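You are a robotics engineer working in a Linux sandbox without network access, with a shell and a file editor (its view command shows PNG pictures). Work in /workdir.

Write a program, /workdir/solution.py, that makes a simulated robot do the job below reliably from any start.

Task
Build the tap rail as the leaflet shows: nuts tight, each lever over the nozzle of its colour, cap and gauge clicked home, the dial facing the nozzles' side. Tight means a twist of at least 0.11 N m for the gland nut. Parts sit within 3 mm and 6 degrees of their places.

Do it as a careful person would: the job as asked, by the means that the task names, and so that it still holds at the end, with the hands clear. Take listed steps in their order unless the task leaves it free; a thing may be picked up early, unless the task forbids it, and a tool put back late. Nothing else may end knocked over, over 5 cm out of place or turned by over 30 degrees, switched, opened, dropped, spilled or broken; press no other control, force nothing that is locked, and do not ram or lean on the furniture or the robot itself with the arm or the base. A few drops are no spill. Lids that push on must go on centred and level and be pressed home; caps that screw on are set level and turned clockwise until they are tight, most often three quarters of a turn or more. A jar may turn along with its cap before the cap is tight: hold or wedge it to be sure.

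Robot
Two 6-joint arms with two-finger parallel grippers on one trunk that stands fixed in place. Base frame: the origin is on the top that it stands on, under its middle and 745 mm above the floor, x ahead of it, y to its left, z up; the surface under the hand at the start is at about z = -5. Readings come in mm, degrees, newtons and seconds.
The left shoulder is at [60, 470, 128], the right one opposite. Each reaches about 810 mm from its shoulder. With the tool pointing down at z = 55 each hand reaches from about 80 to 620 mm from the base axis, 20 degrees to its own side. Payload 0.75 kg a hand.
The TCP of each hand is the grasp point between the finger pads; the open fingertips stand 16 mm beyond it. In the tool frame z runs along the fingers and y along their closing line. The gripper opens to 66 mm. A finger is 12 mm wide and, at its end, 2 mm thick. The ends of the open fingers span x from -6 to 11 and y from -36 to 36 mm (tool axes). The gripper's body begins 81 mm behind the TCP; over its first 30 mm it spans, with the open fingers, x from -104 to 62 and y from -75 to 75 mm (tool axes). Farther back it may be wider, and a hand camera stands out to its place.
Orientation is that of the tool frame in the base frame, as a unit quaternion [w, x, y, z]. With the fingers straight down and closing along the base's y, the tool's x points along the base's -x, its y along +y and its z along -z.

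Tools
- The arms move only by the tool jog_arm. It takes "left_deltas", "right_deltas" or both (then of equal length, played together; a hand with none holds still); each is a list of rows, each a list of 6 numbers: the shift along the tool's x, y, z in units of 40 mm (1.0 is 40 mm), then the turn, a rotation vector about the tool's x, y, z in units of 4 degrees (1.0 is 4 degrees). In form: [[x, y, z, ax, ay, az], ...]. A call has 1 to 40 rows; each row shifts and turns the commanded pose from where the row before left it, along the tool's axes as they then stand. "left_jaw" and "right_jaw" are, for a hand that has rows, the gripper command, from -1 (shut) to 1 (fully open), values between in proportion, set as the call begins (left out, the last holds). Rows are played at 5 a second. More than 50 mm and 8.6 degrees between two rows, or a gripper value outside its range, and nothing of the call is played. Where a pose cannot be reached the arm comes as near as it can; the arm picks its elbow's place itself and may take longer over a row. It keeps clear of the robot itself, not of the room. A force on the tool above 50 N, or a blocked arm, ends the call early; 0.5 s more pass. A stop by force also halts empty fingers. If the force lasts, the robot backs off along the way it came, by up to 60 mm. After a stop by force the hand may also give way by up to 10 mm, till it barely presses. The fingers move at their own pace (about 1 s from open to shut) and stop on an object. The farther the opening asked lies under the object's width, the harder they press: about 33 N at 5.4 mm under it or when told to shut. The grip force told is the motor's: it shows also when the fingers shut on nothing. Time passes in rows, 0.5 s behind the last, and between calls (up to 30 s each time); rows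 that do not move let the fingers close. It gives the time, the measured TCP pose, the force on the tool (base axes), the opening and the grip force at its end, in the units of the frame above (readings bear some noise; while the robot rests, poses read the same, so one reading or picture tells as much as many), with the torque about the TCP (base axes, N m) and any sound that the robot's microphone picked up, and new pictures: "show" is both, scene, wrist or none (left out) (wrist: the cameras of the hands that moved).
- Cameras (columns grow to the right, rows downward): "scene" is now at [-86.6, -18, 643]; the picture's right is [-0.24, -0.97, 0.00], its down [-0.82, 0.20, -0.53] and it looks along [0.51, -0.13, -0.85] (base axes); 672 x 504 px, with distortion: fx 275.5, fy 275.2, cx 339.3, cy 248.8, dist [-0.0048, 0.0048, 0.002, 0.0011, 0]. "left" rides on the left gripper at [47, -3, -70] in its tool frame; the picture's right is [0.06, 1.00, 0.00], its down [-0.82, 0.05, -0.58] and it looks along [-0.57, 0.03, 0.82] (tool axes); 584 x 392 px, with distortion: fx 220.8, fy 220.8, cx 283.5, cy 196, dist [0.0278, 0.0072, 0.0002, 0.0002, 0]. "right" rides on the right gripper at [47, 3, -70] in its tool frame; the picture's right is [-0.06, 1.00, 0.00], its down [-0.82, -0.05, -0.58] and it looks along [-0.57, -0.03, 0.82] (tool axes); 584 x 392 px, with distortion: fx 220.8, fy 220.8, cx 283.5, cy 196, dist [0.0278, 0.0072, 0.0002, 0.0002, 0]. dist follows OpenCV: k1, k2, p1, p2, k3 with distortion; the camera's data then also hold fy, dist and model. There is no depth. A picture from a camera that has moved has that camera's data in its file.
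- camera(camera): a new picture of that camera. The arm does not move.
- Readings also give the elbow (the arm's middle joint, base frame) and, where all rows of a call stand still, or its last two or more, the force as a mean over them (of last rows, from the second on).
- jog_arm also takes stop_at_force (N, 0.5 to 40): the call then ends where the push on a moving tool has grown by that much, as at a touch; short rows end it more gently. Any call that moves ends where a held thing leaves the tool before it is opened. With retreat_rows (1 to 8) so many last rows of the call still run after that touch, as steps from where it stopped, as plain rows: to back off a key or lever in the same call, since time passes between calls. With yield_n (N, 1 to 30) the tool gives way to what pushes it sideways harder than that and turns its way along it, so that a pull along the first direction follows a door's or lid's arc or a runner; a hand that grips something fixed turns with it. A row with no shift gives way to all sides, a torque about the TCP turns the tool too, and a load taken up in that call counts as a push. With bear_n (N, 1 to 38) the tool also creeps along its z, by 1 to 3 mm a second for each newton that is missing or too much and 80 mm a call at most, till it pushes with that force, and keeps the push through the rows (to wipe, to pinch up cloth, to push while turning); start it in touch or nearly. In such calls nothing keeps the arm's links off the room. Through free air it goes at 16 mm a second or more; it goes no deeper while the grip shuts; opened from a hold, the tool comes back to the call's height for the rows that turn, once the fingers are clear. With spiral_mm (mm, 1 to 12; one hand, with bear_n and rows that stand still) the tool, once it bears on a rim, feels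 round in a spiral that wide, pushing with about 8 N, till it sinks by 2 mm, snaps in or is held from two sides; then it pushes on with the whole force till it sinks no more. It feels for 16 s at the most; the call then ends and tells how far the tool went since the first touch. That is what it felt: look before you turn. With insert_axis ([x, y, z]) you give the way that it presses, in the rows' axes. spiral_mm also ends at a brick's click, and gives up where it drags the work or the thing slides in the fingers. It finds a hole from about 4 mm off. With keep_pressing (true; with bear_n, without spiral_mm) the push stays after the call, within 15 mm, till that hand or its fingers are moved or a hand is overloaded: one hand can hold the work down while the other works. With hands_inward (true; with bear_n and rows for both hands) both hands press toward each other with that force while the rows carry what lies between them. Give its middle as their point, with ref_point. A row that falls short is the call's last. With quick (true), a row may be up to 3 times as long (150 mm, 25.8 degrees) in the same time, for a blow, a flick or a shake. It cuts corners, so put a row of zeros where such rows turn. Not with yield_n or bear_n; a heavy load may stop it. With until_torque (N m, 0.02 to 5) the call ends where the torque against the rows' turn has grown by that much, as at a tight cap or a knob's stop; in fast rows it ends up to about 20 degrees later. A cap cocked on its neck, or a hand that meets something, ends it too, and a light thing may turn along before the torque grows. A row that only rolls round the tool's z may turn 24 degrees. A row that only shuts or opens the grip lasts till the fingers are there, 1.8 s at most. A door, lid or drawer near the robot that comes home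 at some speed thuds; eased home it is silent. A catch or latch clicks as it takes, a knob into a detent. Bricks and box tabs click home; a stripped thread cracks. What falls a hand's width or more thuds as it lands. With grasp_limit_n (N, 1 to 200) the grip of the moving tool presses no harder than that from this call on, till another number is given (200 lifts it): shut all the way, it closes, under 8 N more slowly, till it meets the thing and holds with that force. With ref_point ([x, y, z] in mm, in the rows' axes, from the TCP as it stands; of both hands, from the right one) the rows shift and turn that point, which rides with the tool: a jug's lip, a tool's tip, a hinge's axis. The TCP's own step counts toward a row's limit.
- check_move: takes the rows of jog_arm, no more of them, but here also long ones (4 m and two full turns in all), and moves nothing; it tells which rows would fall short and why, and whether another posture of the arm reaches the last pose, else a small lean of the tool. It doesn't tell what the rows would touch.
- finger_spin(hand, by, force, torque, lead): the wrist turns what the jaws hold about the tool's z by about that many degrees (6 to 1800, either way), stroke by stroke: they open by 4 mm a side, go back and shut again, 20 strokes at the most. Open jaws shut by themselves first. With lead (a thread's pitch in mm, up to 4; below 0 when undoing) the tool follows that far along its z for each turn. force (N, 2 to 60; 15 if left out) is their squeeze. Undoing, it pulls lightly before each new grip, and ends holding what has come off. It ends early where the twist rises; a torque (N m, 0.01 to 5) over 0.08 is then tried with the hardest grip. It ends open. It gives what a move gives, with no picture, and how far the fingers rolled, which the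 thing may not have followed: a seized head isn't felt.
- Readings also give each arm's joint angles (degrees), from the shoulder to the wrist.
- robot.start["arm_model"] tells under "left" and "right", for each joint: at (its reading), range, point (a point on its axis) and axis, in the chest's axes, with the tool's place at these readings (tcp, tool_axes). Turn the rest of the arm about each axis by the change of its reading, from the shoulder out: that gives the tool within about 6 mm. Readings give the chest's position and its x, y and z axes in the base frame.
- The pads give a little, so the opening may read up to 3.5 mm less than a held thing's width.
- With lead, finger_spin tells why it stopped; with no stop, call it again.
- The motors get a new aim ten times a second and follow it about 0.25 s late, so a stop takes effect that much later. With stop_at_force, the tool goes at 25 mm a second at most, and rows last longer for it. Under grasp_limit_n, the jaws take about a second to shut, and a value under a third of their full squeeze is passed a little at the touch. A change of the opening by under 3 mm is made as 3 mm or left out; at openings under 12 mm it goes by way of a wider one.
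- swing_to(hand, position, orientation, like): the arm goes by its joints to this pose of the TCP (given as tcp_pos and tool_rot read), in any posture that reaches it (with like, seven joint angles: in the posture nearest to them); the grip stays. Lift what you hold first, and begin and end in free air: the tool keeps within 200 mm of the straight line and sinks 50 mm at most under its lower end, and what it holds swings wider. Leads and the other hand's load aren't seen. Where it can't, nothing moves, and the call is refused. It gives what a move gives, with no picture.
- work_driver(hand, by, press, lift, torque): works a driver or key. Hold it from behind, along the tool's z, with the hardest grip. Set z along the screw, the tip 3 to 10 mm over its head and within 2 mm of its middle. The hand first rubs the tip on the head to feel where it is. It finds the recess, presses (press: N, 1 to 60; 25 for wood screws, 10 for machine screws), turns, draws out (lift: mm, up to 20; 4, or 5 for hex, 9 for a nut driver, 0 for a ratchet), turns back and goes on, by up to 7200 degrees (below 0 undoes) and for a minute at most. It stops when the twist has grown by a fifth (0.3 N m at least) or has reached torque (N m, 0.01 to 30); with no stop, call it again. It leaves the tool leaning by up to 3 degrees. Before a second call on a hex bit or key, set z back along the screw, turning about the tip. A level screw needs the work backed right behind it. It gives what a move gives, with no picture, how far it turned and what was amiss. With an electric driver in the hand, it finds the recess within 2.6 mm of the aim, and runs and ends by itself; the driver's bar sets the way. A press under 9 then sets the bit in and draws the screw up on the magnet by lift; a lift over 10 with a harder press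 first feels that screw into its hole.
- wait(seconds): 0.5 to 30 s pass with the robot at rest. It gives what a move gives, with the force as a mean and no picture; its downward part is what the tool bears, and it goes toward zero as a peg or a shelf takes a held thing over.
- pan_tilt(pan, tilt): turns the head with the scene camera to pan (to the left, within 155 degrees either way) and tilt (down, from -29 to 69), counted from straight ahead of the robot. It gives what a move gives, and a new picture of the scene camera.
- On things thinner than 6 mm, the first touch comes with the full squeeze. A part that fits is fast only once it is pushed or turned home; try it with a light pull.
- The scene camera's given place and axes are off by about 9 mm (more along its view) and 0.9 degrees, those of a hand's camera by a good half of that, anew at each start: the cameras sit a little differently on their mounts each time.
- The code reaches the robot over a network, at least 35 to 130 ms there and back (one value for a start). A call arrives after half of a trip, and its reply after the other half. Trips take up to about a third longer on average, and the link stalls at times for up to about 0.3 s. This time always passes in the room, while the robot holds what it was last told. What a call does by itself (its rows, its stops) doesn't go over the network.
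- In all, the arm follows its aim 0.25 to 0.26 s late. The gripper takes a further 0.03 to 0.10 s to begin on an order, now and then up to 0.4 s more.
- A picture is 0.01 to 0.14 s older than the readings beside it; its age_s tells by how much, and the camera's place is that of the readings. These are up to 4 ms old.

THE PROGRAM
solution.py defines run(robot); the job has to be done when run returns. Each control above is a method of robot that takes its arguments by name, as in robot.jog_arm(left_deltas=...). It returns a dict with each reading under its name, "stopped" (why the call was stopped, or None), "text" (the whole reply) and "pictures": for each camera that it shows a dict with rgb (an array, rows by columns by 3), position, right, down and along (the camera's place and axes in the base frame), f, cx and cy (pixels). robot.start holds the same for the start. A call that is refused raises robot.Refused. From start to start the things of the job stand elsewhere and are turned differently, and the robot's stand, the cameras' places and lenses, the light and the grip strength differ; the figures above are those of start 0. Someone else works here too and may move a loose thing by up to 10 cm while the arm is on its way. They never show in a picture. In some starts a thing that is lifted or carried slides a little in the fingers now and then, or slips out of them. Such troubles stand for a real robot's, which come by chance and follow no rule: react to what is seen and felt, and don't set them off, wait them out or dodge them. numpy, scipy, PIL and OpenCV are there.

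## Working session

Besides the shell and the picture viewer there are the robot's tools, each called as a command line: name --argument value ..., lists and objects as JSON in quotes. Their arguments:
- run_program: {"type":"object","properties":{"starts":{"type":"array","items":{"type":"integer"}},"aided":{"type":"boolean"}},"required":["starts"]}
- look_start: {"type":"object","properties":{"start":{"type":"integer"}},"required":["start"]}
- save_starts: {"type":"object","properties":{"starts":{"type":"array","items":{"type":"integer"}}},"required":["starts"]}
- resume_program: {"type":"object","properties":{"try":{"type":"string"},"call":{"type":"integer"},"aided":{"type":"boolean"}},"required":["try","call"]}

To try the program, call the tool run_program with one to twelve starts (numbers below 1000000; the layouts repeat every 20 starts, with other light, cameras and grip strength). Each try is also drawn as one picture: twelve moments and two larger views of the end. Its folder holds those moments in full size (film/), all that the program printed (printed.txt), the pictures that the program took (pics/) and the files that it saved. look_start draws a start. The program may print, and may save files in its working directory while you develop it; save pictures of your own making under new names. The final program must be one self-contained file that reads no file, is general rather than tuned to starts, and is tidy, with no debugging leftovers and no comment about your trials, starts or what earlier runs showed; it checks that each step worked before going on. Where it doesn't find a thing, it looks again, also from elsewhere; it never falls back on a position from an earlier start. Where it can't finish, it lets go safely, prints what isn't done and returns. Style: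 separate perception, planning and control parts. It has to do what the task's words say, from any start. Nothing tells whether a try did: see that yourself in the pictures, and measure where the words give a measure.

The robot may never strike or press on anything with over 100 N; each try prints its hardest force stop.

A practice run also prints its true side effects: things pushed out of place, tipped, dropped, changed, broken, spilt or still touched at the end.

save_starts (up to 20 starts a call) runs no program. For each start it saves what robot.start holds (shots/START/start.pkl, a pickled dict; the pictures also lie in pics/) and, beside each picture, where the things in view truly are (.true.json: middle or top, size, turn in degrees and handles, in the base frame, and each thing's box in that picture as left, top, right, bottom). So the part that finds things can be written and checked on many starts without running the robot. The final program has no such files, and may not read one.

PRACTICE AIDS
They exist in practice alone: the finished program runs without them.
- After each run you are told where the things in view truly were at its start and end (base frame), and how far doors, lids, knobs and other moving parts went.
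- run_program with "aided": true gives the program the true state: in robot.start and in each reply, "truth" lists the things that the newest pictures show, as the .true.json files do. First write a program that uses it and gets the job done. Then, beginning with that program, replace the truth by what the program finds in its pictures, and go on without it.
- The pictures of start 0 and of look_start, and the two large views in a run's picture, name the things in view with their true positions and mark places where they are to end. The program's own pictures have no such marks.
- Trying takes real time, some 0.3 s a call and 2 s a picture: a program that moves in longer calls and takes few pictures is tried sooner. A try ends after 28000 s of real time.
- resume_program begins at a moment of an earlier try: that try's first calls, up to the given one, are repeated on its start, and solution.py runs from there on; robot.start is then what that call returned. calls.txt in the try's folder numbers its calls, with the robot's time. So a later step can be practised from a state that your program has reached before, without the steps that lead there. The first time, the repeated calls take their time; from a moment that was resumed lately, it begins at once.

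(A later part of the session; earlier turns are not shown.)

```bash
cd /workdir && cat src/50_bench.py src/55_parts.py src/30_linkage.py
```

```text
def find_large(shape, view, middle, half_size, headings):
    """The best fit of a large thing anywhere in a rectangle of the table."""
    places = [pose(middle, rotation(Z * yaw)) for yaw in headings]
    starts = likely_places(shape, [view], places, grid(*half_size, 8), 6, slack=5.5, apart=12)
    if headings[-1] - headings[0] > 170:
        starts += [start @ turn(Z, 180) for start in starts]
    fits = [fit(shape, [view], start, spread([20, 20, 4, 1, 1, 6]), (4, 3, 2.5, 2, 1.5)) for start in starts]
    return max(fits, key=lambda found: found.support)


def find_near(shape, view, guess, reach, headings=(-3, 0, 3), clutter=None):
    """The best fit of a large thing that stands within about reach mm of guess."""
    places = [guess @ turn(Z, yaw) for yaw in headings]
    starts = [likely_places(shape, [view], [place], grid(reach, reach, 3), 1, slack=4)[0] for place in places]
    fits = [fit(shape, [view], start, spread([8, 8, 8, 2, 2, 2]), WIDE[2:], clutter) for start in starts]
    return max(fits, key=lambda found: found.support * min(found.length, 600))


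def find_fingers(view, opening):
    """Where the fingers stand in a view whose camera is placed in the tool's frame."""
    shape, prior = finger_outline(opening), spread([7, 7, 7, 0.6, 0.6, 0.6])
    fits = [fit(shape, [view], shift(x, 0, 0), prior, (24, 18, 14) + WIDE) for x in (0, -8, 8)]
    return max(fits, key=lambda found: found.support)


class Bench:
    """What is known of the things on the table."""

    def __init__(self, rail, boards, leaflet):
        self.rail, self.boards, self.leaflet = rail, boards, leaflet
        self.parts, self.lost, self.failed_grips = [], [], []

    @property
    def table(self):
        return self.rail.pose[2, 3]

    @property
    def frame(self):
        """The middle of the work place, between the boards, with y toward the left one."""
        left, right = (self.boards[side].pose[:3, 3] for side in ("left", "right"))
        return level(pose((left + right) / 2, rotation(Z * (heading(left - right) - 90))), self.table)

    def obstacles(self, without=None):
        result = robot_shape().add(room_shape(), self.frame)
        for thing in [self.rail, self.leaflet, *self.boards.values(), *self.parts]:
            if thing is not without:
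                result.add(thing.shape, thing.pose)
        return result

    def seated_on(self, landmark):
        return [part for part in self.parts if part.seat is not None and part.seat.base is landmark]

    def captive(self, part):
        """Whether a seated part is held in by another that is fast on top of it."""
        return any(other.fast and other.seat.x == part.seat.x and other.seat.home > part.seat.home
                   for other in self.seated_on(part.seat.base))

    def move(self, landmark, place):
        """Takes a landmark, with the parts that are seated on it, to be at another place."""
        step = level(place, self.table) @ inverse(landmark.pose)
        for thing in [landmark, *self.seated_on(landmark)]:
            thing.pose = step @ thing.pose

    def spare(self, kind):
        """The parts of a kind that are yet to be put on the rail."""
        return [part for part in self.parts if part.kind is kind and part not in self.seated_on(self.rail)]

    def assembly(self, landmark):
        """A landmark's shape with the parts that are seated on it."""
        shape = Shape().add(landmark.shape)
        for part in self.seated_on(landmark):
            shape.add(part.shape, inverse(landmark.pose) @ part.pose, edges=part.kind is NUT and part.fast)
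        return shape

    def forget(self, part):
        """Takes a part to be no longer where it was last seen."""
        self.parts.remove(part)
        self.lost.append(part)

    @contextlib.contextmanager
    def trying(self, tool):
        """Notes a pose of the hand as one to shun if the work there meets a setback."""
        try:
            yield
        except Setback:
            self.failed_grips.append(tool)
            raise

    def missing(self):
        return KIT - collections.Counter(part.kind for part in self.parts)

    def hiding_places(self):
        """Spots where a part hardly stands out against what is behind it: in the holders and on the rail."""
        spots = [apply(self.boards[side].pose, (x, y, 0)) for side in HOLDERS for x, y, *_ in HOLDERS[side]]
        return spots + list(apply(self.rail.pose, [(x, y, 0) for x in range(-125, 126, 50) for y in (-22, 22)]))


def first_look(view):
    """The rail, the boards and the leaflet as the head's camera shows them, or None if it doesn't."""
    half_turn, landmarks = range(0, 180, 5), []
    for shape, middle, half_size, headings in [(RAIL, (290, 0, 0), (180, 240), half_turn),
                                               (board_shape(HOLDERS["left"]), (300, 290, 0), (200, 200), half_turn),
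                                               (board_shape(HOLDERS["right"]), (300, -290, 0), (200, 200), half_turn),
                                               (leaflet_shape(), (480, 0, 0), (160, 240), range(-130, -49, 3))]:
        found = find_large(shape, view, middle, half_size, headings)
        if found.support < 0.3:
            return None
        landmarks.append(Landmark(shape, level(found.pose)))
    rail, left, right, leaflet = landmarks
    return Bench(rail, {"left": left, "right": right}, leaflet)


def best_views(views, point, count):
    """The nearest of the views that show the surroundings of a point."""
    around = point + 14 * np.array([X, -X, Y, -Y])
    showing = [view for view in views if view.shows(view.project(around)).all()]
    return sorted(showing, key=lambda view: distance(view.eye, point))[:count]


def likeness(tints, hue):
    """How like the hue each tint is, from 0 to 1."""
    depth = np.clip((np.abs(tints) - 0.1) / 0.15, 0, 1)
    return 1 - depth if hue is None else depth * np.exp(-(wrap(np.angle(tints, deg=True) - hue) / 32) ** 2)


def seen_tints(points, views, clutter):
    tints = [np.zeros(1)]
    for view in views:
        pixels = view.project(points)
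        tints.append(view.tints(pixels[view.shows(pixels) & ~clutter.hides(points, view.eye, skin=1.5)]))
    return np.concatenate(tints)


def crowding(pixels, normals, others, other_normals, lengths):
    """How many of the other edges run through each edge point."""
    across, along = (way @ others.T - (way * pixels).sum(1)[:, None] for way in (normals, normals[:, ::-1] * [-1, 1]))
    nearness = np.maximum(1 - (along / 4.5) ** 2 - (across / 2.5) ** 2, 0) * (normals @ other_normals.T) ** 2
    return nearness ** 2 @ lengths / 4.8


Finding = collections.namedtuple("Finding", "kind pose quality merit")


class Scene:
    """Some views of a spot, with the things there that are known already; a loose part must rest on them."""

    def __init__(self, views, known, spot, loose=True):
        self.views, self.solids, self.lines, self.loose = views, known.near(spot, 70), [], loose
        for view in views:
            _, pixels, normals, lengths, _ = visible_outline(self.solids, np.eye(4), view)
            parts = np.linspace(-0.4, 0.4, 5)[:, None, None] * normals[:, ::-1] * [-1, 1] * lengths[:, None]
            self.lines.append(((pixels + parts).reshape(-1, 2), np.tile(normals, (5, 1)), np.tile(lengths / 5, 5)))

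    def judge(self, kind, place):
        """How well a part in this pose accounts for the edges and colours that nothing else accounts for."""
        explained = outline = 1e-6
        for view, lines in zip(self.views, self.lines):
            _, pixels, normals, lengths, polarity = visible_outline(kind.shape, place, view, self.solids)
            if len(pixels):
                offset, trust = view.nearest_edges(pixels, normals, polarity, 1.5)
                lengths = np.minimum(lengths, 5.0)
                own = lengths / np.maximum(crowding(pixels, normals, pixels, normals, lengths), 1)
                own *= np.clip(1 - crowding(pixels, normals, *lines), 0, 1)
                explained += own @ (trust * np.clip(2 - 1.4 * np.abs(offset), 0, 1))
                outline += own.sum()
        colour = likeness(seen_tints(apply(place, kind.core), self.views, self.solids), kind.hue).mean()
        quality = explained / outline + 0.3 * (colour - 0.7)
        if self.loose:
            gap = self.solids.clearance(apply(place, kind.shape.points)).min()
            lean = angle_between(place[2, :3], kind.settled(place)[2, :3])
            quality -= 0.04 * max(abs(gap) - 2.5, 0) + 0.05 * min(lean / 6, 1)
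        return Finding(kind, place, quality, (quality - 0.3) * outline)

    def fitted(self, kind, start, tipping):
        prior = spread([6, 6, 4, tipping, tipping, 15])
        return self.judge(kind, fit(kind.shape, self.views, start, prior, (5, 4, 3, 2.5, 2, 1.5), self.solids).pose)

    def refine(self, kind, starts):
        """The best fit from any of these poses, lying freely or flat."""
        findings = []
        for start in starts:
            flat = kind.settled(start)
            findings.append(self.fitted(kind, start, 0.4 if angle_between(start[2, :3], flat[2, :3]) < 1 else 12))
        best = max(findings, key=lambda finding: finding.merit)
        findings += [self.fitted(kind, kind.settled(best.pose), 0.4), self.fitted(kind, best.pose, 12)]
        return max(findings, key=lambda finding: finding.merit)

    def unmix(self, found):
        """The finding, or a better one among the poses that look much the same."""
        for _ in range(3):
            starts = [found.pose @ pose(pivot, rotation(v)) @ pose(np.negative(pivot)) for pivot, v in found.kind.mix_ups]
            starts += [pose(3.5 * way) @ found.pose for way in (X, -X, Y, -Y)]
            other = self.refine(found.kind, starts)
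            gain, found = other.merit - found.merit, max(found, other, key=lambda finding: finding.merit)
            if gain < 15 or found.merit < 0:
                break
        return found


def find_part(kind, views, spot, known, hunches=()):
    """The best fit of a part of this kind that lies, any way up, near a spot on the table."""
    reach = 16 + 0.55 * kind.radius
    shifts, starts = np.vstack([grid(reach, reach, 3.5) + floor * Z for floor in (0, BOARD_TOP)]), list(hunches)
    for attitude in kind.rests + kind.leans:
        step = 360 if kind.round and abs(attitude[2, 2]) > 0.99 else 15 if kind.radius > 22 else 30
        places = [kind.standing(yaw @ attitude, spot) for yaw in yaws(step)]
        starts += likely_places(kind.shape, views, places, shifts, 4 if attitude is kind.rests[0] else 2)
    scene = Scene(views, known, spot)
    return scene.unmix(scene.refine(kind, starts))


def identify(kinds, views, spot, known):
    """The finding of whichever of these kinds lies at a spot on the table, or None."""
    views = best_views(views, spot + 18 * Z, 3)
    tints = seen_tints(spot + grid(24, 24, 3) + 18 * Z, views[:1], known.near(spot, 70))
    shares = {kind: likeness(tints, kind.hue).mean() for kind in kinds}
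    likely = [kind for kind in kinds if views and (kind is GAUGE or shares[kind] > 0.02)
              and shares[kind] == max(shares[other] for other in kinds if other.shape is kind.shape)]
    findings = [find_part(kind, views, spot, known) for kind in likely]
    dbg("identify", spot, [(f.kind.name[:3], f.quality, round(f.merit)) for f in findings])
    return max((f for f in findings if f.quality > 0.48 and f.merit > 88), key=lambda f: f.merit, default=None)


class Traces:
    """The edges and colours in some views that belong to no known thing, laid onto the table."""

    HEIGHT = 20

    def __init__(self, views, bench):
        self.spots = apply(bench.frame, grid(340, 660, 6)) + self.HEIGHT * Z
        self.tree, self.views, self.marks = cKDTree(self.spots), views, []
        self.seen, self.tried = np.zeros(len(self.spots)), np.zeros(len(self.spots), bool)
        known = bench.obstacles()
        for view in views:
            edges, lattice = view.edges(1), np.argwhere(~view.covered[::2, ::2])[:, ::-1] * 2
            sharp, coloured = edges.contrast > 4.5, lattice[np.abs(view.tints(lattice)) > 0.35]
            pixels = np.vstack([np.argwhere(sharp)[:, ::-1], coloured, view.centre])
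            ends, on_boards = (view.on_plane(pixels, bench.table + z + 4) for z in (0, BOARD_TOP))
            for board in bench.boards.values():
                inside = np.all(np.abs(apply(inverse(board.pose), on_boards)[:, :2]) < (88, 98), axis=1)
                ends[inside] = on_boards[inside]
            bare = ~known.hides(ends, view.eye, skin=-3.5)
            self.marks.append((ends[bare], np.r_[edges.direction[sharp], np.zeros(len(coloured) + 1)][bare]))
            self.seen += view.shows(view.project(self.spots)) * view.sharpness(self.spots)

    def strongest(self):
        """The untried spot with the most marks around it, and their amount; a straight line hardly counts."""
        sums = np.zeros((3, len(self.spots)))
        for view, (ends, directions) in zip(self.views, self.marks):
            marks = ends + (view.eye - ends) * ((self.spots[0, 2] - ends[:, 2:]) / (view.eye[2] - ends[:, 2:]))
            pairs = self.tree.sparse_distance_matrix(cKDTree(marks), 32, output_type="ndarray")
            size = view.sharpness(marks) * np.linalg.norm(marks - view.eye, axis=1) / view.focal[0] / 3
            weight, direction = size[pairs["j"]] * (1 - (pairs["v"] / 32) ** 2), directions[pairs["j"]]
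            sums += [np.bincount(pairs["i"], weight * v, len(self.spots)) for v in (1, direction.real, direction.imag)]
        amount = (sums[0] - 0.9 * np.hypot(*sums[1:])) * ~self.tried / (self.seen + 0.5)
        best = amount.argmax()
        self.tried |= np.linalg.norm(self.spots - self.spots[best], axis=1) < 22
        return self.spots[best] - self.HEIGHT * Z, amount[best]

    def explain(self, part):
        solid = Shape().add(part.shape, part.pose)
        for k, (view, (ends, directions)) in enumerate(zip(self.views, self.marks)):
            bare = ~solid.hides(ends, view.eye, skin=-4.5)
            self.marks[k] = ends[bare], directions[bare]


def refind(part, view, known):
    """The finding of a loose part that should still be about where it was."""
    tipping = 0.5 if angle_between(part.pose[2, :3], part.kind.settled(part.pose)[2, :3]) < 2 else 5
    scene, lever = Scene([view], known, part.middle), carry(part.middle - part.pose[:3, 3])
    prior = lever.T @ spread([5, 5, 1, tipping, tipping, 20]) @ lever
    starts = [pose(3 * way) @ part.pose for way in (0 * X, X, -X, Y, -Y)]
    starts += [pose(part.middle, rotation(Z * angle)) @ pose(-part.middle) @ part.pose for angle in (-10, 10)]
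    if part.kind is PLUG:
        starts += [part.pose @ turn(Z, angle) for angle in (-60, -30, 30, 60, 90)]
    fits = [fit(part.shape, [view], start, prior, NEAR, scene.solids) for start in starts]
    return max((scene.judge(part.kind, found.pose) for found in fits), key=lambda finding: finding.merit)


def find_seated(part, views, known):
    """The finding of a part that should be in its seat, but may be turned or stand proud."""
    seat, best = part.seat, None
    scene, yaw = Scene(views, known, part.middle, loose=False), seat.error(part)[5]
    spins = range(0, 180, 20) if part.kind is PLUG else [0] if part.kind.round else [0, -8, 8, -20, 20]
    prior = spread([0.7, 0.7, *((2, 3) if part.kind in LEVERS else (1, 1.5)), 1.5, 12], seat.pose())
    for height in np.arange(0, seat.rim - seat.home + 2, 5.5):
        starts = [shift(0, 0, height) @ seat.pose(yaw + spin) @ seat.droop for spin in spins]
        fits = [fit(part.shape, views, start, prior, NEAR, scene.solids) for start in starts]
        found = max((scene.judge(part.kind, each.pose) for each in fits), key=lambda finding: finding.merit)
        if best is None or found.merit > 1.2 * max(best.merit, 0) + 12:
            best = found
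    return best


def squared_up(grasp, hold):
    """The grasp after the closing pads have centred the part and turned it square to them."""
    closing = grasp[1, :3]
    wanted = unit(closing * [1, 1, 0]) if hold.closing is None else hold.closing * np.sign(closing @ hold.closing)
    grasp = grasp @ pose(hold.point, alignment(wanted, closing)) @ pose(np.negative(hold.point))
    return shift(0, -apply(grasp, hold.point)[1], 0) @ grasp


def find_in_hand(part, view):
    """The finding of a held part in a view whose camera is placed in the tool's frame."""
    point = apply(part.grasp, part.hold.point)
    scene, lever = Scene([view], Shape(), point, loose=False), carry(point - part.grasp[:3, 3])
    doubt = np.diag([2.0, 0.4, 2.0, 0.6, 4.0, 0.6]) ** 2
    if part.hold.closing is None:
        doubt[3:, 3:] += 8.0 ** 2 * np.outer(part.grasp[:3, 2], part.grasp[:3, 2])
    prior, best = lever.T @ np.linalg.inv(doubt) @ lever, None
    for steps, enough in ([(0, 0, 0)], 0.7), (itertools.product((-4, 0, 4), (-4, 0, 4), (-12, 0, 12)), 0):
        for x, z, pitch in steps:
            start = pose(point + (x, 0, z), rotation(Y * pitch)) @ pose(-point) @ part.grasp
            found = scene.judge(part.kind, fit(part.shape, [view], start, prior, WIDE[1:]).pose)
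            if best is None or found.merit > 1.15 * best.merit + 10:
                best = found
        if best.quality > enough:
            break
    return best


def nozzle_colours(views, rail):
    """The kinds of lever that go with the coloured collars of the nozzles, from the spigot's end on."""
    known = Shape().add(RAIL, rail.pose)
    collar = [(8.1 * math.cos(angle), -18, 19.5 + 8.1 * math.sin(angle)) for angle in np.linspace(0.3, 2.84, 9)]
    tints = [seen_tints(apply(rail.pose @ shift(x, 0, 0), collar), views, known) for x in BOSSES]
    dbg("colours", [[likeness(t, kind.hue).mean() for kind in LEVERS] for t in tints])
    return max(itertools.permutations(LEVERS),
               key=lambda kinds: sum(likeness(seen, kind.hue).mean() for seen, kind in zip(tints, kinds)))


# ----------------------------------------------------------------------------
# The robot: its joints, and the outline and bulk of its hands.
# ----------------------------------------------------------------------------

DOWN = np.diag([-1.0, 1.0, -1.0])
FULL_OPENING = 66.0
FINGERTIP = 17.5
PAD_X = 3.0


class Linkage:
    """One arm's waist, shoulder, elbow, forearm roll, wrist pitch and wrist roll."""

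    LINKS = [(0, 0, 0), (0, 0, 0), (60, 0, 300), (0, 0, 0), (0, 0, 300), (0, 0, 0)]
    AXES = [Z, Y, Y, Z, Y, Z]
    HAND = 199.7
    LOW = np.array([-150, -70, 32, -120, 14, -168])
    HIGH = np.array([150, 64, 168, 120, 120, 168])

    def __init__(self, side):
        self.sign = 1 if side == "right" else -1
        self.shoulder = np.array([60.0, -470.0 * self.sign, 128.0])

    def frames(self, joints):
        frame, result = pose(self.shoulder), []
        for link, axis, angle in zip(self.LINKS, self.AXES, joints):
            frame = frame @ pose(link, rotation(axis * angle))
            result.append(frame)
        return result

    def tool(self, joints):
        return self.frames(joints)[-1] @ shift(0, 0, self.HAND)

    def joints(self, tools, stretch=598.5):
        """The joint angles, elbow up, that bring the tool to each pose, or as near as the wrist may stretch."""
        wrist = tools[..., :3, 3] - self.HAND * tools[..., :3, 2] - self.shoulder
        x, y, z = np.moveaxis(wrist, -1, 0)
        upper, lower, crank = math.hypot(60, 300), 300.0, math.atan2(60, 300)
        span = np.minimum(np.linalg.norm(wrist, axis=-1), min(stretch, upper + lower))
        inner = np.arccos(np.clip((upper ** 2 + span ** 2 - lower ** 2) / (2 * upper * span), -1, 1))
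        outer = np.arccos(np.clip((span ** 2 - upper ** 2 - lower ** 2) / (2 * upper * lower), -1, 1))
        waist, shoulder, elbow = np.arctan2(y, x), np.arctan2(np.hypot(x, y), z) - inner - crank, outer + crank
        rows = np.moveaxis(tools[..., :3, :3], (-2, -1), (0, 1))
        outward, across = (np.cos(a) * rows[0] + np.sin(a) * rows[1] for a in (waist, waist + np.pi / 2))
        under, along = (np.cos(a) * outward - np.sin(a) * rows[2]
                        for a in (shoulder + elbow, shoulder + elbow - np.pi / 2))
        hand = np.arctan2(across[2], under[2]), np.arccos(along[2].clip(-1, 1)), np.arctan2(along[1], -along[0])
        return np.degrees(np.stack([waist, shoulder, elbow, *hand], -1))

    def margin(self, joints):
        """How many degrees the joints are inside the range that is used."""
        return np.minimum(joints - self.LOW, self.HIGH - joints).min(-1)

    def jacobian(self, joints):
        """The tool's shift (mm) and turn (degrees) for each degree of each joint."""
        frames = self.frames(joints)
        axes = np.array([frame[:3, :3] @ axis for frame, axis in zip(frames, self.AXES)])
        levers = apply(frames[-1], (0, 0, self.HAND)) - np.array(frames)[:, :3, 3]
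        return np.c_[np.radians(np.cross(axes, levers)), axes].T

    def sag(self, joints):
        """The moment of the arm's weight on each joint, as a share of that at full stretch."""
        pitch = np.radians([joints[1], joints[1] + joints[2]])
        frames = self.frames(joints)
        hand = frames[-1][:3, 2]
        forward = hand @ rotation(Z * joints[0])[:, 0]
        elbow = 0.85 * np.sin(pitch[1]) + 0.15 * forward
        return np.array([0, 0.6 * np.sin(pitch[0] + 0.18) + 0.4 * elbow, elbow, 0,
                         np.cross(hand, -Z) @ frames[4][:3, 1], 0])


def finger_corners(opening, side):
    """Corners of a finger as its camera sees them: outer edge, the tip's two ends, inner edge."""
    corners = np.array([(14.5, 12.6, -12), (8.4, -0.1, 17.5), (-1.9, -0.1, 17.6), (-19.5, 4.2, -38)])
    return (corners + Y * 0.51 * opening) * [1, side, 1]


def finger_outline(opening):
    shape = Shape()
    for side in (1, -1):
        outer, front, back, inner = finger_corners(opening, side)
        shape.line(outer, front, 16, side)
        shape.line(front, back, 5, side)
        shape.line(back, inner, 26, side)
    return shape


def hand_balls(opening):
    """Rows of x, y, z and radius in the tool frame that stand for the fingers and the gripper."""
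    balls = []
    for z in (17.5, 13, 8, 2, -5, -13, -22, -32, -44, -56, -70):
        back, front, thick = (np.interp(-z, [-17.5, 12, 48], v) for v in
                              ([-3, -12, -27], [9, 16, 28], [2.5, 12.6, 24]))
        for x in np.linspace(back, front, 3 if z > 0 else 5):
            for y in itertools.product((-1, 1), (0.51 * opening, 0.51 * opening + thick)):
                balls.append((x, y[0] * y[1], z, 0 if z > 0 else 1.5))
    balls += [(x, y, -93, 14) for x in (-12, 12) for y in range(-66, 67, 22)]
    balls += [(50, 0, -80, 19), (35, 0, -112, 16), (-55, 0, -115, 16), (0, 0, -135, 42), (0, 0, -195, 46)]
    balls += [(x, y, z, 21) for x, z in ((-80, -132), (-106, -124)) for y in (-18, 18)]
    return np.array(balls, float)
```

```bash
cd /workdir/dev && cat r1.py ed.py && grep -n -B6 -A6 "no free way" ../runs/027_start4/log.txt | cut -c1-220 | head -60; grep -n -B6 -A6 "no free way" ../runs/027_start7/log.txt | cut -c1-220 | head -40
```

```text
from c2 import *
def ck(r,n):
    f=max((int(os.path.basename(x)[2:-4]),x) for x in glob.glob(rundir(r)+'/ck*.pkl') if int(os.path.basename(x)[2:-4])<=n)[1]
    return load(f)[1]
def at(r,n,arm):
    J=np.load(rundir(r)+'/jlog.npy'); x=J[(J[:,0]<=n)&(J[:,1]==arm.linkage.sign)][-1]; return arm.calibration.true(x[9:15])
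if __name__=='__main__':
  job=ck('27_4',382); arm=job.crew.arms['right']; q=at('27_4',382,arm); e=arm.linkage.joints(job.crew.parking(1)); sp=job.crew.space(arm,66)
  print(q,e,arm.linkage.tool(q)[:3,3],sp.gap(q),sp.gap(e),polar(arm.linkage,q),polar(arm.linkage,e))
  a,b=polar(arm.linkage,q),polar(arm.linkage,e)
  for h in range(0,200,15):
    j=from_polar(arm.linkage,a+[0,0,h,0,0,0]); g=sp.gaps(j); print(h,j,g.min().round(),g.argmin()-len(sp.balls),apply(inverse(job.crew.bench.frame),arm.linkage.tool(j)[:3,3]))
  print(sp.route(q,e) is None)
import glob
def rep(old,new,count=1):
    hits=[f for f in sorted(glob.glob('/workdir/src/*.py'))+['/workdir/dev/dbg.py'] if old in open(f).read()]
    assert len(hits)==1,(hits,old)
    s=open(hits[0]).read(); assert count==0 or s.count(old)==count,(s.count(old),old)
    open(hits[0],'w').write(s.replace(old,new))
def redef(head,new):
    """replace a whole def/class that starts with head (with its indentation)"""
    hits=[f for f in sorted(glob.glob('/workdir/src/*.py')) if '\n'+head in open(f).read()]
    assert len(hits)==1,(hits,head)
    L=open(hits[0]).read().split('\n'); ii=[i for i,l in enumerate(L) if l.startswith(head)]; assert len(ii)==1,(ii,head)
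    i=ii[0]; ind=len(head)-len(head.lstrip()); j=i+1; last=i
    while j<len(L) and (not L[j].strip() or len(L[j])-len(L[j].lstrip())>ind):
        if L[j].strip(): last=j
        j+=1
    if new.strip(): L[i:last+1]=new.strip('\n').split('\n')
    else: L[i:j]=[] if j<len(L) else ['']
    open(hits[0],'w').write('\n'.join(L).rstrip('\n')+'\n')
247-375 in hand red lever q 0.97 244 [-1.5 0.2 2.5 -0.1 -3.5 0.4] yaw150 tilt3 T[1.5 -3.6 2.6] yaw-30 tilt179
248-377    low 6 [1.1 0.1 4.9] Fz 2
249-378    low 3 [0.1 0.5 3.3] Fz 2
250-379    low 0 [0.9 0.2 0.8] Fz 2
251-382 locate red lever q 1.00 212 [4.2 -0.7 -1.3 0.1 0.2 -0.4] yaw150 tilt0 T[0.0 -3.0 2.6] yaw-30 tilt180
252-382 MOVE red lever [58.8 127.9 -3.6] left hold (0 0 7) tilts 0 0 open 35.90 to [230.3 46.2 62.7] seat cost 1.94 cpu 109
253:382 red lever over its nozzle: no free way for the right arm
254-382 SETBACK travel < park < travel < look_from < reach < grasp < pick < bring < advance < do
255-383 base s 0.70 1662 [0.4 -0.6 0.1 -0.3 -0.2 -0.3]
256-383 inspect taper plug q 0.84 51 [0.3 0.1 0.0 -1.0 -0.3 -179.0] yaw32 tilt0 T[-0.5 -0.7 0.9] yaw-148 tilt0
257-383 sits taper plug [-0.2 -0.0 -0.1 0.3 0.2 0.5]
258-383 MOVE red lever [58.8 127.9 -3.6] left hold (0 0 7) tilts 0 0 open 35.90 to [230.5 45.9 62.7] seat cost 4.94 cpu 109
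259-385 locate red lever q 0.92 174 [0.5 -2.6 -0.1 0.1 -0.1 0.3] yaw150 tilt0 T[-0.4 -0.5 2.6] yaw-30 tilt180
97-137 ===== plug of the blue tap real 352 cpu 88 sim 371.7
98-137 MOVE taper plug [469.0 225.1 0.2] left hold (0 0 36) tilts 22 70 open 20 to [127.0 -55.2 -9.3] table cost 12.16 cpu 89
99-139 locate taper plug q 0.74 143 [-1.0 -0.8 -1.2 87.7 -19.6 5.6] yaw-100 tilt87 T[-5.6 3.8 5.5] yaw-106 tilt87
100-140 locate taper plug q 0.74 156 [0.1 0.2 -0.2 87.7 -19.8 4.4] yaw73 tilt87 T[-5.7 4.0 5.7] yaw-106 tilt87
101-146 reached err [-1.6 1.0 -0.6 -0.1 0.2 0.0] F [-2.1 1.5 5.2] T -0.08 w 18.90 roll -4
102-148 in hand taper plug q 0.65 124 [-0.3 -0.1 0.2 -5.8 0.1 -2.0] yaw74 tilt87 T[-5.6 2.2 5.3] yaw-106 tilt86
103:148 plug of the blue tap: no free way for the left arm
104-148 SETBACK travel < look_from < put < bring < advance < do
105-151 in hand taper plug q 0.69 137 [0.3 0.0 -0.9 0.8 1.4 0.2] yaw-61 tilt2 T[-2.7 0.7 5.4] yaw121 tilt1
106-153    low 6 [-0.1 0.0 5.1] Fz 1
107-154    low 3 [0.4 0.5 1.8] Fz 2
108-155    low 0 [1.1 -1.7 1.6] Fz 5
109-156    low -3 [1.2 -3.4 1.6] Fz 8
```

```bash
cd /workdir && cat src/40_view.py src/45_survey.py
```

```text
# ----------------------------------------------------------------------------
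# Perception: pictures, and the fitting of a shape's edges to them.
# ----------------------------------------------------------------------------

def stated_camera_pose(picture):
    u, _, vt = np.linalg.svd(np.c_[picture["right"], picture["down"], picture["along"]])
    return pose(picture["position"], u @ vt)


class View:
    """A picture with its lens, the camera's pose, the arm's read joints and a mask of what the fingers cover."""

    def __init__(self, picture, camera_pose=None, joints=None):
        self.pose, self.joints = stated_camera_pose(picture) if camera_pose is None else camera_pose, joints
        self.focal = np.array([picture["f"], picture.get("fy", picture["f"])], float)
        self.centre = np.array([picture["cx"], picture["cy"]], float)
        self.distortion = np.array(picture.get("dist", np.zeros(5)), float)
        self.rgb = np.asarray(picture["rgb"])
        self.size = np.array(self.rgb.shape[1::-1])
        self.covered = np.ones(self.rgb.shape[:2], bool)
        self.covered[2:-2, 2:-2] = False
        self.image = cv2.GaussianBlur(self.rgb.astype(np.float32), (0, 0), 0.6)
        steps = np.linalg.norm(np.diff(self.image[:self.size[1] // 3:3], axis=1), axis=2)
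        self.noise = max(float(np.median(steps)), 1.0)
        colours = self.image[:self.size[1] // 2:4, ::4].reshape(-1, 3) + 1
        colours = colours[colours.min(1) >= min(35, np.median(colours.min(1)))]
        self.grey = np.median(colours / colours.mean(1, keepdims=True), axis=0)
        self.edge_maps, self.closing_line, self.half_gap = {}, np.zeros(4), 0.0

    def seen_from(self, camera_pose):
        other = copy.copy(self)
        other.pose = camera_pose
        return other

    @property
    def eye(self):
        return self.pose[:3, 3]

    def edges(self, tolerance):
        if tolerance not in self.edge_maps:
            self.edge_maps[tolerance] = EdgeMap(self, tolerance)
        return self.edge_maps[tolerance]

    def sharpness(self, points):
        """1 for points near enough to make out a part, 0 for those too far away."""
        return np.clip((420 - np.linalg.norm(points - self.eye, axis=1)) / 100, 0, 1)

    def local(self, points):
        return (points - self.eye) @ self.pose[:3, :3]

    def through_lens(self, x, y, z):
        """The column and row at which a point in the camera's frame appears."""
        depth = np.maximum(z, 0.4 * np.maximum(np.abs(x), np.abs(y)) + 1e-3)
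        x, y = x / depth, y / depth
        (k1, k2, p1, p2, k3), (fx, fy), (cx, cy) = self.distortion.tolist(), self.focal.tolist(), self.centre.tolist()
        r = x * x + y * y
        gain = np.maximum(1 + r * (k1 + r * (k2 + r * k3)), 0.6) + 2 * (p1 * y + p2 * x)
        return (x * gain + p2 * r) * fx + cx, (y * gain + p1 * r) * fy + cy

    def project(self, points):
        return np.array(self.through_lens(*self.local(points).T)).T

    def on_plane(self, pixels, z):
        """Where the rays through these pixels meet the level plane at height z."""
        lens = np.array([[self.focal[0], 0, self.centre[0]], [0, self.focal[1], self.centre[1]], Z])
        flat = cv2.undistortPoints(np.array(pixels, float).reshape(-1, 1, 2), lens, self.distortion)
        rays = np.c_[flat.reshape(-1, 2), np.ones(len(flat))] @ self.pose[:3, :3].T
        return self.eye + rays * ((z - self.eye[2]) / np.minimum(rays[:, 2], -1e-3))[:, None]

    def index(self, columns, rows):
        """The number of the nearest pixel, counted row by row."""
        width, height = self.size.tolist()
        return (rows + 0.5).clip(0, height - 1).astype(np.int32) * width + (columns + 0.5).clip(0, width - 1).astype(np.int32)

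    def shows(self, pixels):
        return ~self.covered.take(self.index(*pixels.T))

    def between_fingers(self, points):
        return np.abs(self.local(points) @ self.closing_line[:3] + self.closing_line[3]) < self.half_gap

    def sample(self, pixels):
        return cv2.remap(self.image, pixels.astype(np.float32), None, cv2.INTER_LINEAR, borderMode=cv2.BORDER_REPLICATE)

    def tints(self, pixels):
        """The colours at these pixels against the table's grey, as complex numbers whose angle is the hue."""
        columns, rows = np.rint(pixels).astype(int).T
        red, green, blue = np.log(self.image[rows, columns] / self.grey + 12).T
        return red - green + 1j * (green - blue)

    def grain(self, colours):
        """How much such colours change from pixel to pixel by noise and by the texture of things."""
        return np.hypot(self.noise, 0.008 * colours.sum(-1))

    def nearest_edges(self, pixels, normals, polarity, reach):
        """Offset along each normal to the likeliest edge within reach, and trust in it (0..1)."""
        offsets = np.arange(-math.ceil(reach * 2) - 2, math.ceil(reach * 2) + 3) * 0.5
        tangents = normals[:, ::-1] * [-1, 1]
        line = pixels[:, None] + offsets[:, None] * normals[:, None]
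        left, middle, right = (self.sample(line + k * tangents[:, None]) for k in (-1, 0, 1))
        profile = (left + middle + right) / 3
        change = profile[:, 2:] - profile[:, :-2]
        across = np.linalg.norm(change, axis=2)
        along = np.linalg.norm(right - left, axis=2)[:, 2:-2] / 2
        before, peak, after = across[:, :-2], across[:, 1:-1], across[:, 2:]
        offsets = offsets[2:-2]
        valid = (peak >= before) & (peak > after) & (change.sum(2)[:, 1:-1] * polarity[:, None] >= 0)
        trust = valid * np.clip((peak / self.grain(profile[:, 2:-2]) - 1.5) / 3.5, 0, 1)
        trust *= np.clip(2 - 3 * along / (peak + 1e-6), 0, 1)
        merit = trust * peak ** 0.4 * np.exp(-(offsets / reach) ** 2)
        best = np.arange(len(pixels)), merit.argmax(1)
        curve = np.minimum(before[best] - 2 * peak[best] + after[best], -1e-6)
        return offsets[best[1]] + 0.25 * (before[best] - after[best]) / curve * valid[best], trust[best]


Edges = collections.namedtuple("Edges", "pixels jacobian offset trust length")
Fit = collections.namedtuple("Fit", "pose support length information")

WIDE = (12, 9, 7, 5, 3.5, 2.5, 2, 1.5)
NEAR = (6, 4, 3, 2, 1.5)


def visible_outline(shape, place, view, clutter=None):
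    """The shape's edge points that the view should show: place, pixel, normal, length, polarity."""
    eye = apply(inverse(place), view.eye)
    points, steps, polarity = shape.outline(eye)
    world = apply(place, points)
    pixels = view.project(world)
    keep = np.flatnonzero(view.shows(pixels) | view.between_fingers(world) & (np.abs(2 * pixels / view.size - 1) < 0.98).all(1))
    keep = keep[~shape.hides(points[keep], eye)] if len(keep) else keep
    if clutter is not None and len(keep):
        keep = keep[~clutter.hides(world[keep], view.eye, skin=1.5)]
    step = (view.project(apply(place, points[keep] + 0.1 * steps[keep])) - pixels[keep]) * 10
    normals = unit(step)[:, ::-1] * [-1, 1]
    return world[keep], pixels[keep], normals, np.linalg.norm(step, axis=1), polarity[keep]


def match_edges(shape, place, view, reach, clutter=None):
    world, pixels, normals, length, polarity = visible_outline(shape, place, view, clutter)
    if not len(world):
        return Edges(pixels, np.zeros((0, 6)), length, length, length)
    offset, trust = view.nearest_edges(pixels, normals, polarity, reach)
    p = view.local(world)
    flat = normals * view.focal / p[:, 2:]
    by_shift = np.c_[flat, -(flat * p[:, :2]).sum(1) / p[:, 2]] @ view.pose[:3, :3].T
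    by_turn = np.radians(np.cross(world - place[:3, 3], by_shift))
    return Edges(pixels, np.c_[by_shift, by_turn], offset, trust, np.minimum(length, 5.0))


def spread(sigmas, frame=np.eye(4)):
    """Information matrix of a pose known to these sigmas (3 shifts, 3 turns) along a frame's axes."""
    axes = np.kron(np.eye(2), frame[:3, :3])
    return axes @ np.diag(1 / np.square(np.array(sigmas, float))) @ axes.T


def fit(shape, views, start, prior, reaches=NEAR, clutter=None, anchor=None):
    """Moves the shape from start till its edges lie on those in the views.

    prior is the information with which the shape is held at anchor (start if left out).
    The support is the share of the visible outline that then has an edge under it.
    """
    place, anchor = start, start if anchor is None else anchor
    for reach in reaches:
        parts = [match_edges(shape, place, view, reach, clutter) for view in views]
        edges = Edges(*(np.concatenate(column) for column in zip(*parts)))
        pull, step = prior @ difference(place, anchor), np.zeros(6)
        scale = 0.3 * reach
        for _ in range(4):
            miss = edges.offset - edges.jacobian @ step
            weight = edges.trust * edges.length / 8 / (scale ** 2 + miss ** 2)
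            information = edges.jacobian.T @ (weight[:, None] * edges.jacobian)
            step = np.linalg.solve(information + prior, edges.jacobian.T @ (weight * edges.offset) - pull)
        place = nudge(place, step)
    agree = edges.trust * np.clip(2 - 1.6 * np.abs(edges.offset - edges.jacobian @ step), 0, 1)
    length = edges.length.sum()
    return Fit(place, float(agree @ edges.length / max(length, 1.0)), float(length), information)


def anchored(view, known):
    """The view with its camera's pose corrected by the known things that it shows."""
    seen = Shape().add(known, inverse(view.pose))
    found = fit(seen, [view], view.pose, spread([1.5, 1.5, 1.5, 0.4, 0.4, 0.4]))
    return view.seen_from(view.pose @ inverse(found.pose) @ view.pose)


def mask_fingers(view, tool, opening):
    """Marks what the fingers may cover in a hand's view."""
    mask = np.zeros(view.covered.shape, np.uint8)
    for side in (1, -1):
        outer, front, back, inner = view.project(apply(tool, finger_corners(opening, side)))
        below = back + (inner - back) * 4
        beside = outer + (side * 2000, -60)
        polygon = [outer, front, back, below, (beside[0], below[1]), beside]
        cv2.fillPoly(mask, [np.rint(polygon).astype(np.int32)], 1)
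    view.covered |= cv2.dilate(mask, np.ones((7, 7), np.uint8)) > 0
    view.closing_line, view.half_gap = (inverse(tool) @ view.pose)[1], opening / 2 + 0.5


class EdgeMap:
    """For each of eight directions, how surely an edge runs that way near each pixel."""

    def __init__(self, view, tolerance):
        dx, dy = (cv2.Sobel(view.image, cv2.CV_32F, *d) / 8 for d in ((1, 0), (0, 1)))
        doubled = (dx * dx - dy * dy).sum(2) + 2j * (dx * dy).sum(2)
        size = np.sqrt(np.abs(doubled)).astype(np.float32)
        crest = size > 0.6 * cv2.dilate(size, np.ones((3, 3), np.uint8))
        self.contrast = size / view.grain(view.image) * crest * ~view.covered
        self.direction = doubled / (np.abs(doubled) + 1e-6)
        strength = np.clip((self.contrast - 1.2) / 3, 0, 1)
        disc = cv2.getStructuringElement(cv2.MORPH_ELLIPSE, (2 * tolerance + 1,) * 2)
        layers = []
        for k in range(8):
            agree = np.cos(np.angle(doubled) - k * np.pi / 4).clip(0) ** 3
            layer = cv2.dilate((strength * agree).astype(np.float32), disc)
            layers.append(cv2.GaussianBlur(layer, (0, 0), 0.4 + 0.5 * tolerance))
        layers = np.array(layers)
        self.layers = (layers - 0.5 * layers.mean(0)) * ~view.covered

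    def sweep(self, view, shape, place, shifts, most=150):
        """For the shape at each of these shifts from place: edge found, and outline in view (px)."""
        eye = apply(inverse(place), view.eye)
        points, steps, _ = shape.outline(eye)
        keep = np.flatnonzero(~shape.hides(points, eye))
        stride = math.ceil(len(keep) / most)
        points, steps = apply(place, points[keep[::stride]]), steps[keep[::stride]] @ place[:3, :3].T
        step = view.project(points + steps / 2) - view.project(points - steps / 2)
        layer = np.rint(np.arctan2(step[:, 0], -step[:, 1]) * 8 / np.pi).astype(int) % 8
        x, y, z = (view.local(points).T.astype(np.float32)[:, None]
                   + (shifts @ view.pose[:3, :3]).T.astype(np.float32)[..., None])
        index = view.index(*view.through_lens(x, y, z))
        weight = np.minimum(np.linalg.norm(step, axis=1), 6.0) * stride
        return self.layers.take(index + layer * view.covered.size) @ weight, ~view.covered.take(index) @ weight


def grid(half_x, half_y, step):
    """Level shifts that cover a rectangle."""
    xs, ys = (np.arange(-(half // step), half // step + 1) * step for half in (half_x, half_y))
    return np.array([(x, y, 0.0) for x in xs for y in ys])


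def likely_places(shape, views, places, shifts, count, slack=1.8, apart=8.0):
    """The best poses among all the places under all the shifts, by the edges that they explain."""
    maps = [view.edges(round(np.clip(slack * view.focal[0] / distance(view.eye, places[0][:3, 3]), 1, 3)))
            for view in views]
    found = []
    for place in places:
        edge, outline = np.sum([m.sweep(view, shape, place, shifts) for m, view in zip(maps, views)], axis=0)
        score = edge / (outline + 0.25 * outline.max() + 1)
        for _ in range(min(count, 3)):
            best = score.argmax()
            found.append((score[best], pose(shifts[best]) @ place))
            score[np.linalg.norm(shifts - shifts[best], axis=1) < apart] = -1
    chosen = []
    for _, place in sorted(found, key=lambda item: -item[0]):
        if all(np.abs(difference(place, other)).max() > apart for other in chosen):
            chosen.append(place)
            if len(chosen) == count:
                break
    return chosen


def carry(lever):
    """Maps a shift and turn at one point to those at the point that lies lever away."""
    result = np.eye(6)
    result[:3, 3:] = np.radians(np.cross(np.eye(3), lever)).T
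    return result


class Calibration:
    """How an arm's true joints and its camera's true mount differ from the stated ones."""

    DOUBT = np.r_[[2.0] * 6, 0.6, 0.6, 0.3, 7.0, 5.0, 7.0, 0.6, 0.6, 0.6]
    YIELDING = [1, 2, 4]

    def __init__(self, linkage, stated_mount):
        self.linkage, self.stated_mount = linkage, stated_mount
        self.values = np.zeros(len(self.DOUBT))

    @property
    def mount(self):
        return nudge(self.stated_mount, self.values[9:])

    def joint_errors(self, joints):
        """Each joint's error for each unit of the first nine values: its offset and its sag."""
        return np.c_[np.eye(6), np.diag(self.linkage.sag(joints))[:, self.YIELDING]]

    def true(self, read):
        return read + self.joint_errors(read) @ self.values[:9]

    def read(self, true):
        guess = true - self.values[:6]
        return guess + true - self.true(guess)

    def camera(self, read):
        return self.linkage.tool(self.true(read)) @ self.mount


class Landmark:
    """Something large that stands level on the table."""

    DOUBT = np.array([25.0, 25.0, 10.0, 4.0])

    def __init__(self, shape, place):
        self.shape, self.pose, self.guess = shape, place, place


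Sighting = collections.namedtuple("Sighting", "calibration joints landmark seen weight")


class Survey:
    """Finds the arms' calibrations and the landmarks' poses that best explain all sightings."""

    def __init__(self, calibrations):
        self.calibrations, self.landmarks, self.sightings = list(calibrations), [], []
        self.covariance = np.diag(np.concatenate([c.DOUBT for c in self.calibrations]) ** 2)

    def add(self, calibration, joints, landmark, view, found):
        """Takes in the fit of a landmark, or of the hand's own fingers if landmark is None."""
        floor = [0.3, 0.2, 0.7, 0.3, 0.3, 0.3] if landmark is None else [0.15] * 3 + [0.08] * 3
        covariance = np.linalg.inv(found.information + 1e-6 * np.eye(6)) + np.diag(floor) ** 2
        axes = np.kron(np.eye(2), view.pose[:3, :3])
        weight = axes.T @ np.linalg.inv(covariance) @ axes
        if landmark is not None and landmark not in self.landmarks:
            self.landmarks.append(landmark)
        self.sightings.append(Sighting(calibration, joints, landmark, inverse(view.pose) @ found.pose, weight))
        for _ in range(4):
            self._improve()

    def _columns(self, item):
        if isinstance(item, Calibration):
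            return 15 * self.calibrations.index(item) + np.arange(15)
        first = 15 * len(self.calibrations) + 1 + 3 * self.landmarks.index(item)
        return np.array([first, first + 1, 15 * len(self.calibrations), first + 2])

    def _linearise(self, sighting, size):
        """A sighting's error, its derivatives by all unknowns, and its weight."""
        calibration, slope = sighting.calibration, np.zeros((6, size))
        columns, tool, target = self._columns(calibration), np.eye(4), np.eye(4)
        if sighting.landmark is not None:
            joints = calibration.true(sighting.joints)
            tool, target = calibration.linkage.tool(joints), sighting.landmark.pose
            slope[:, columns[:9]] = (carry(target[:3, 3] - tool[:3, 3]) @ calibration.linkage.jacobian(joints)
                                     @ calibration.joint_errors(sighting.joints))
            slope[:, self._columns(sighting.landmark)] = -np.eye(6)[:, [0, 1, 2, 5]]
        camera = tool @ calibration.mount
        slope[:, columns[9:]] = carry(target[:3, 3] - camera[:3, 3]) @ np.kron(np.eye(2), tool[:3, :3])
        axes = np.kron(np.eye(2), camera[:3, :3])
        return difference(camera @ sighting.seen, target), slope, axes @ sighting.weight @ axes.T

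    def _improve(self):
        size = 15 * len(self.calibrations) + 1 + 3 * len(self.landmarks)
        normal, pull = np.eye(size) * 1e-6, np.zeros(size)
        priors = [(c, c.values, c.DOUBT) for c in self.calibrations]
        priors += [(m, difference(m.pose, m.guess)[[0, 1, 2, 5]], m.DOUBT) for m in self.landmarks]
        for item, off, doubt in priors:
            columns = self._columns(item)
            normal[columns, columns] += doubt ** -2
            pull[columns] += off / doubt ** 2
        for sighting in self.sightings:
            error, slope, weight = self._linearise(sighting, size)
            weight = weight / math.sqrt(1 + error @ weight @ error / 12)
            normal += slope.T @ weight @ slope
            pull += slope.T @ weight @ error
        self.covariance = np.linalg.inv(normal)
        step = -self.covariance @ pull
        for calibration in self.calibrations:
            calibration.values = calibration.values + step[self._columns(calibration)]
        for landmark in self.landmarks:
            x, y, z, yaw = step[self._columns(landmark)]
            landmark.pose = nudge(landmark.pose, np.array([x, y, z, 0, 0, yaw]))
            landmark.pose[2, 3] = self.landmarks[0].pose[2, 3]
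```

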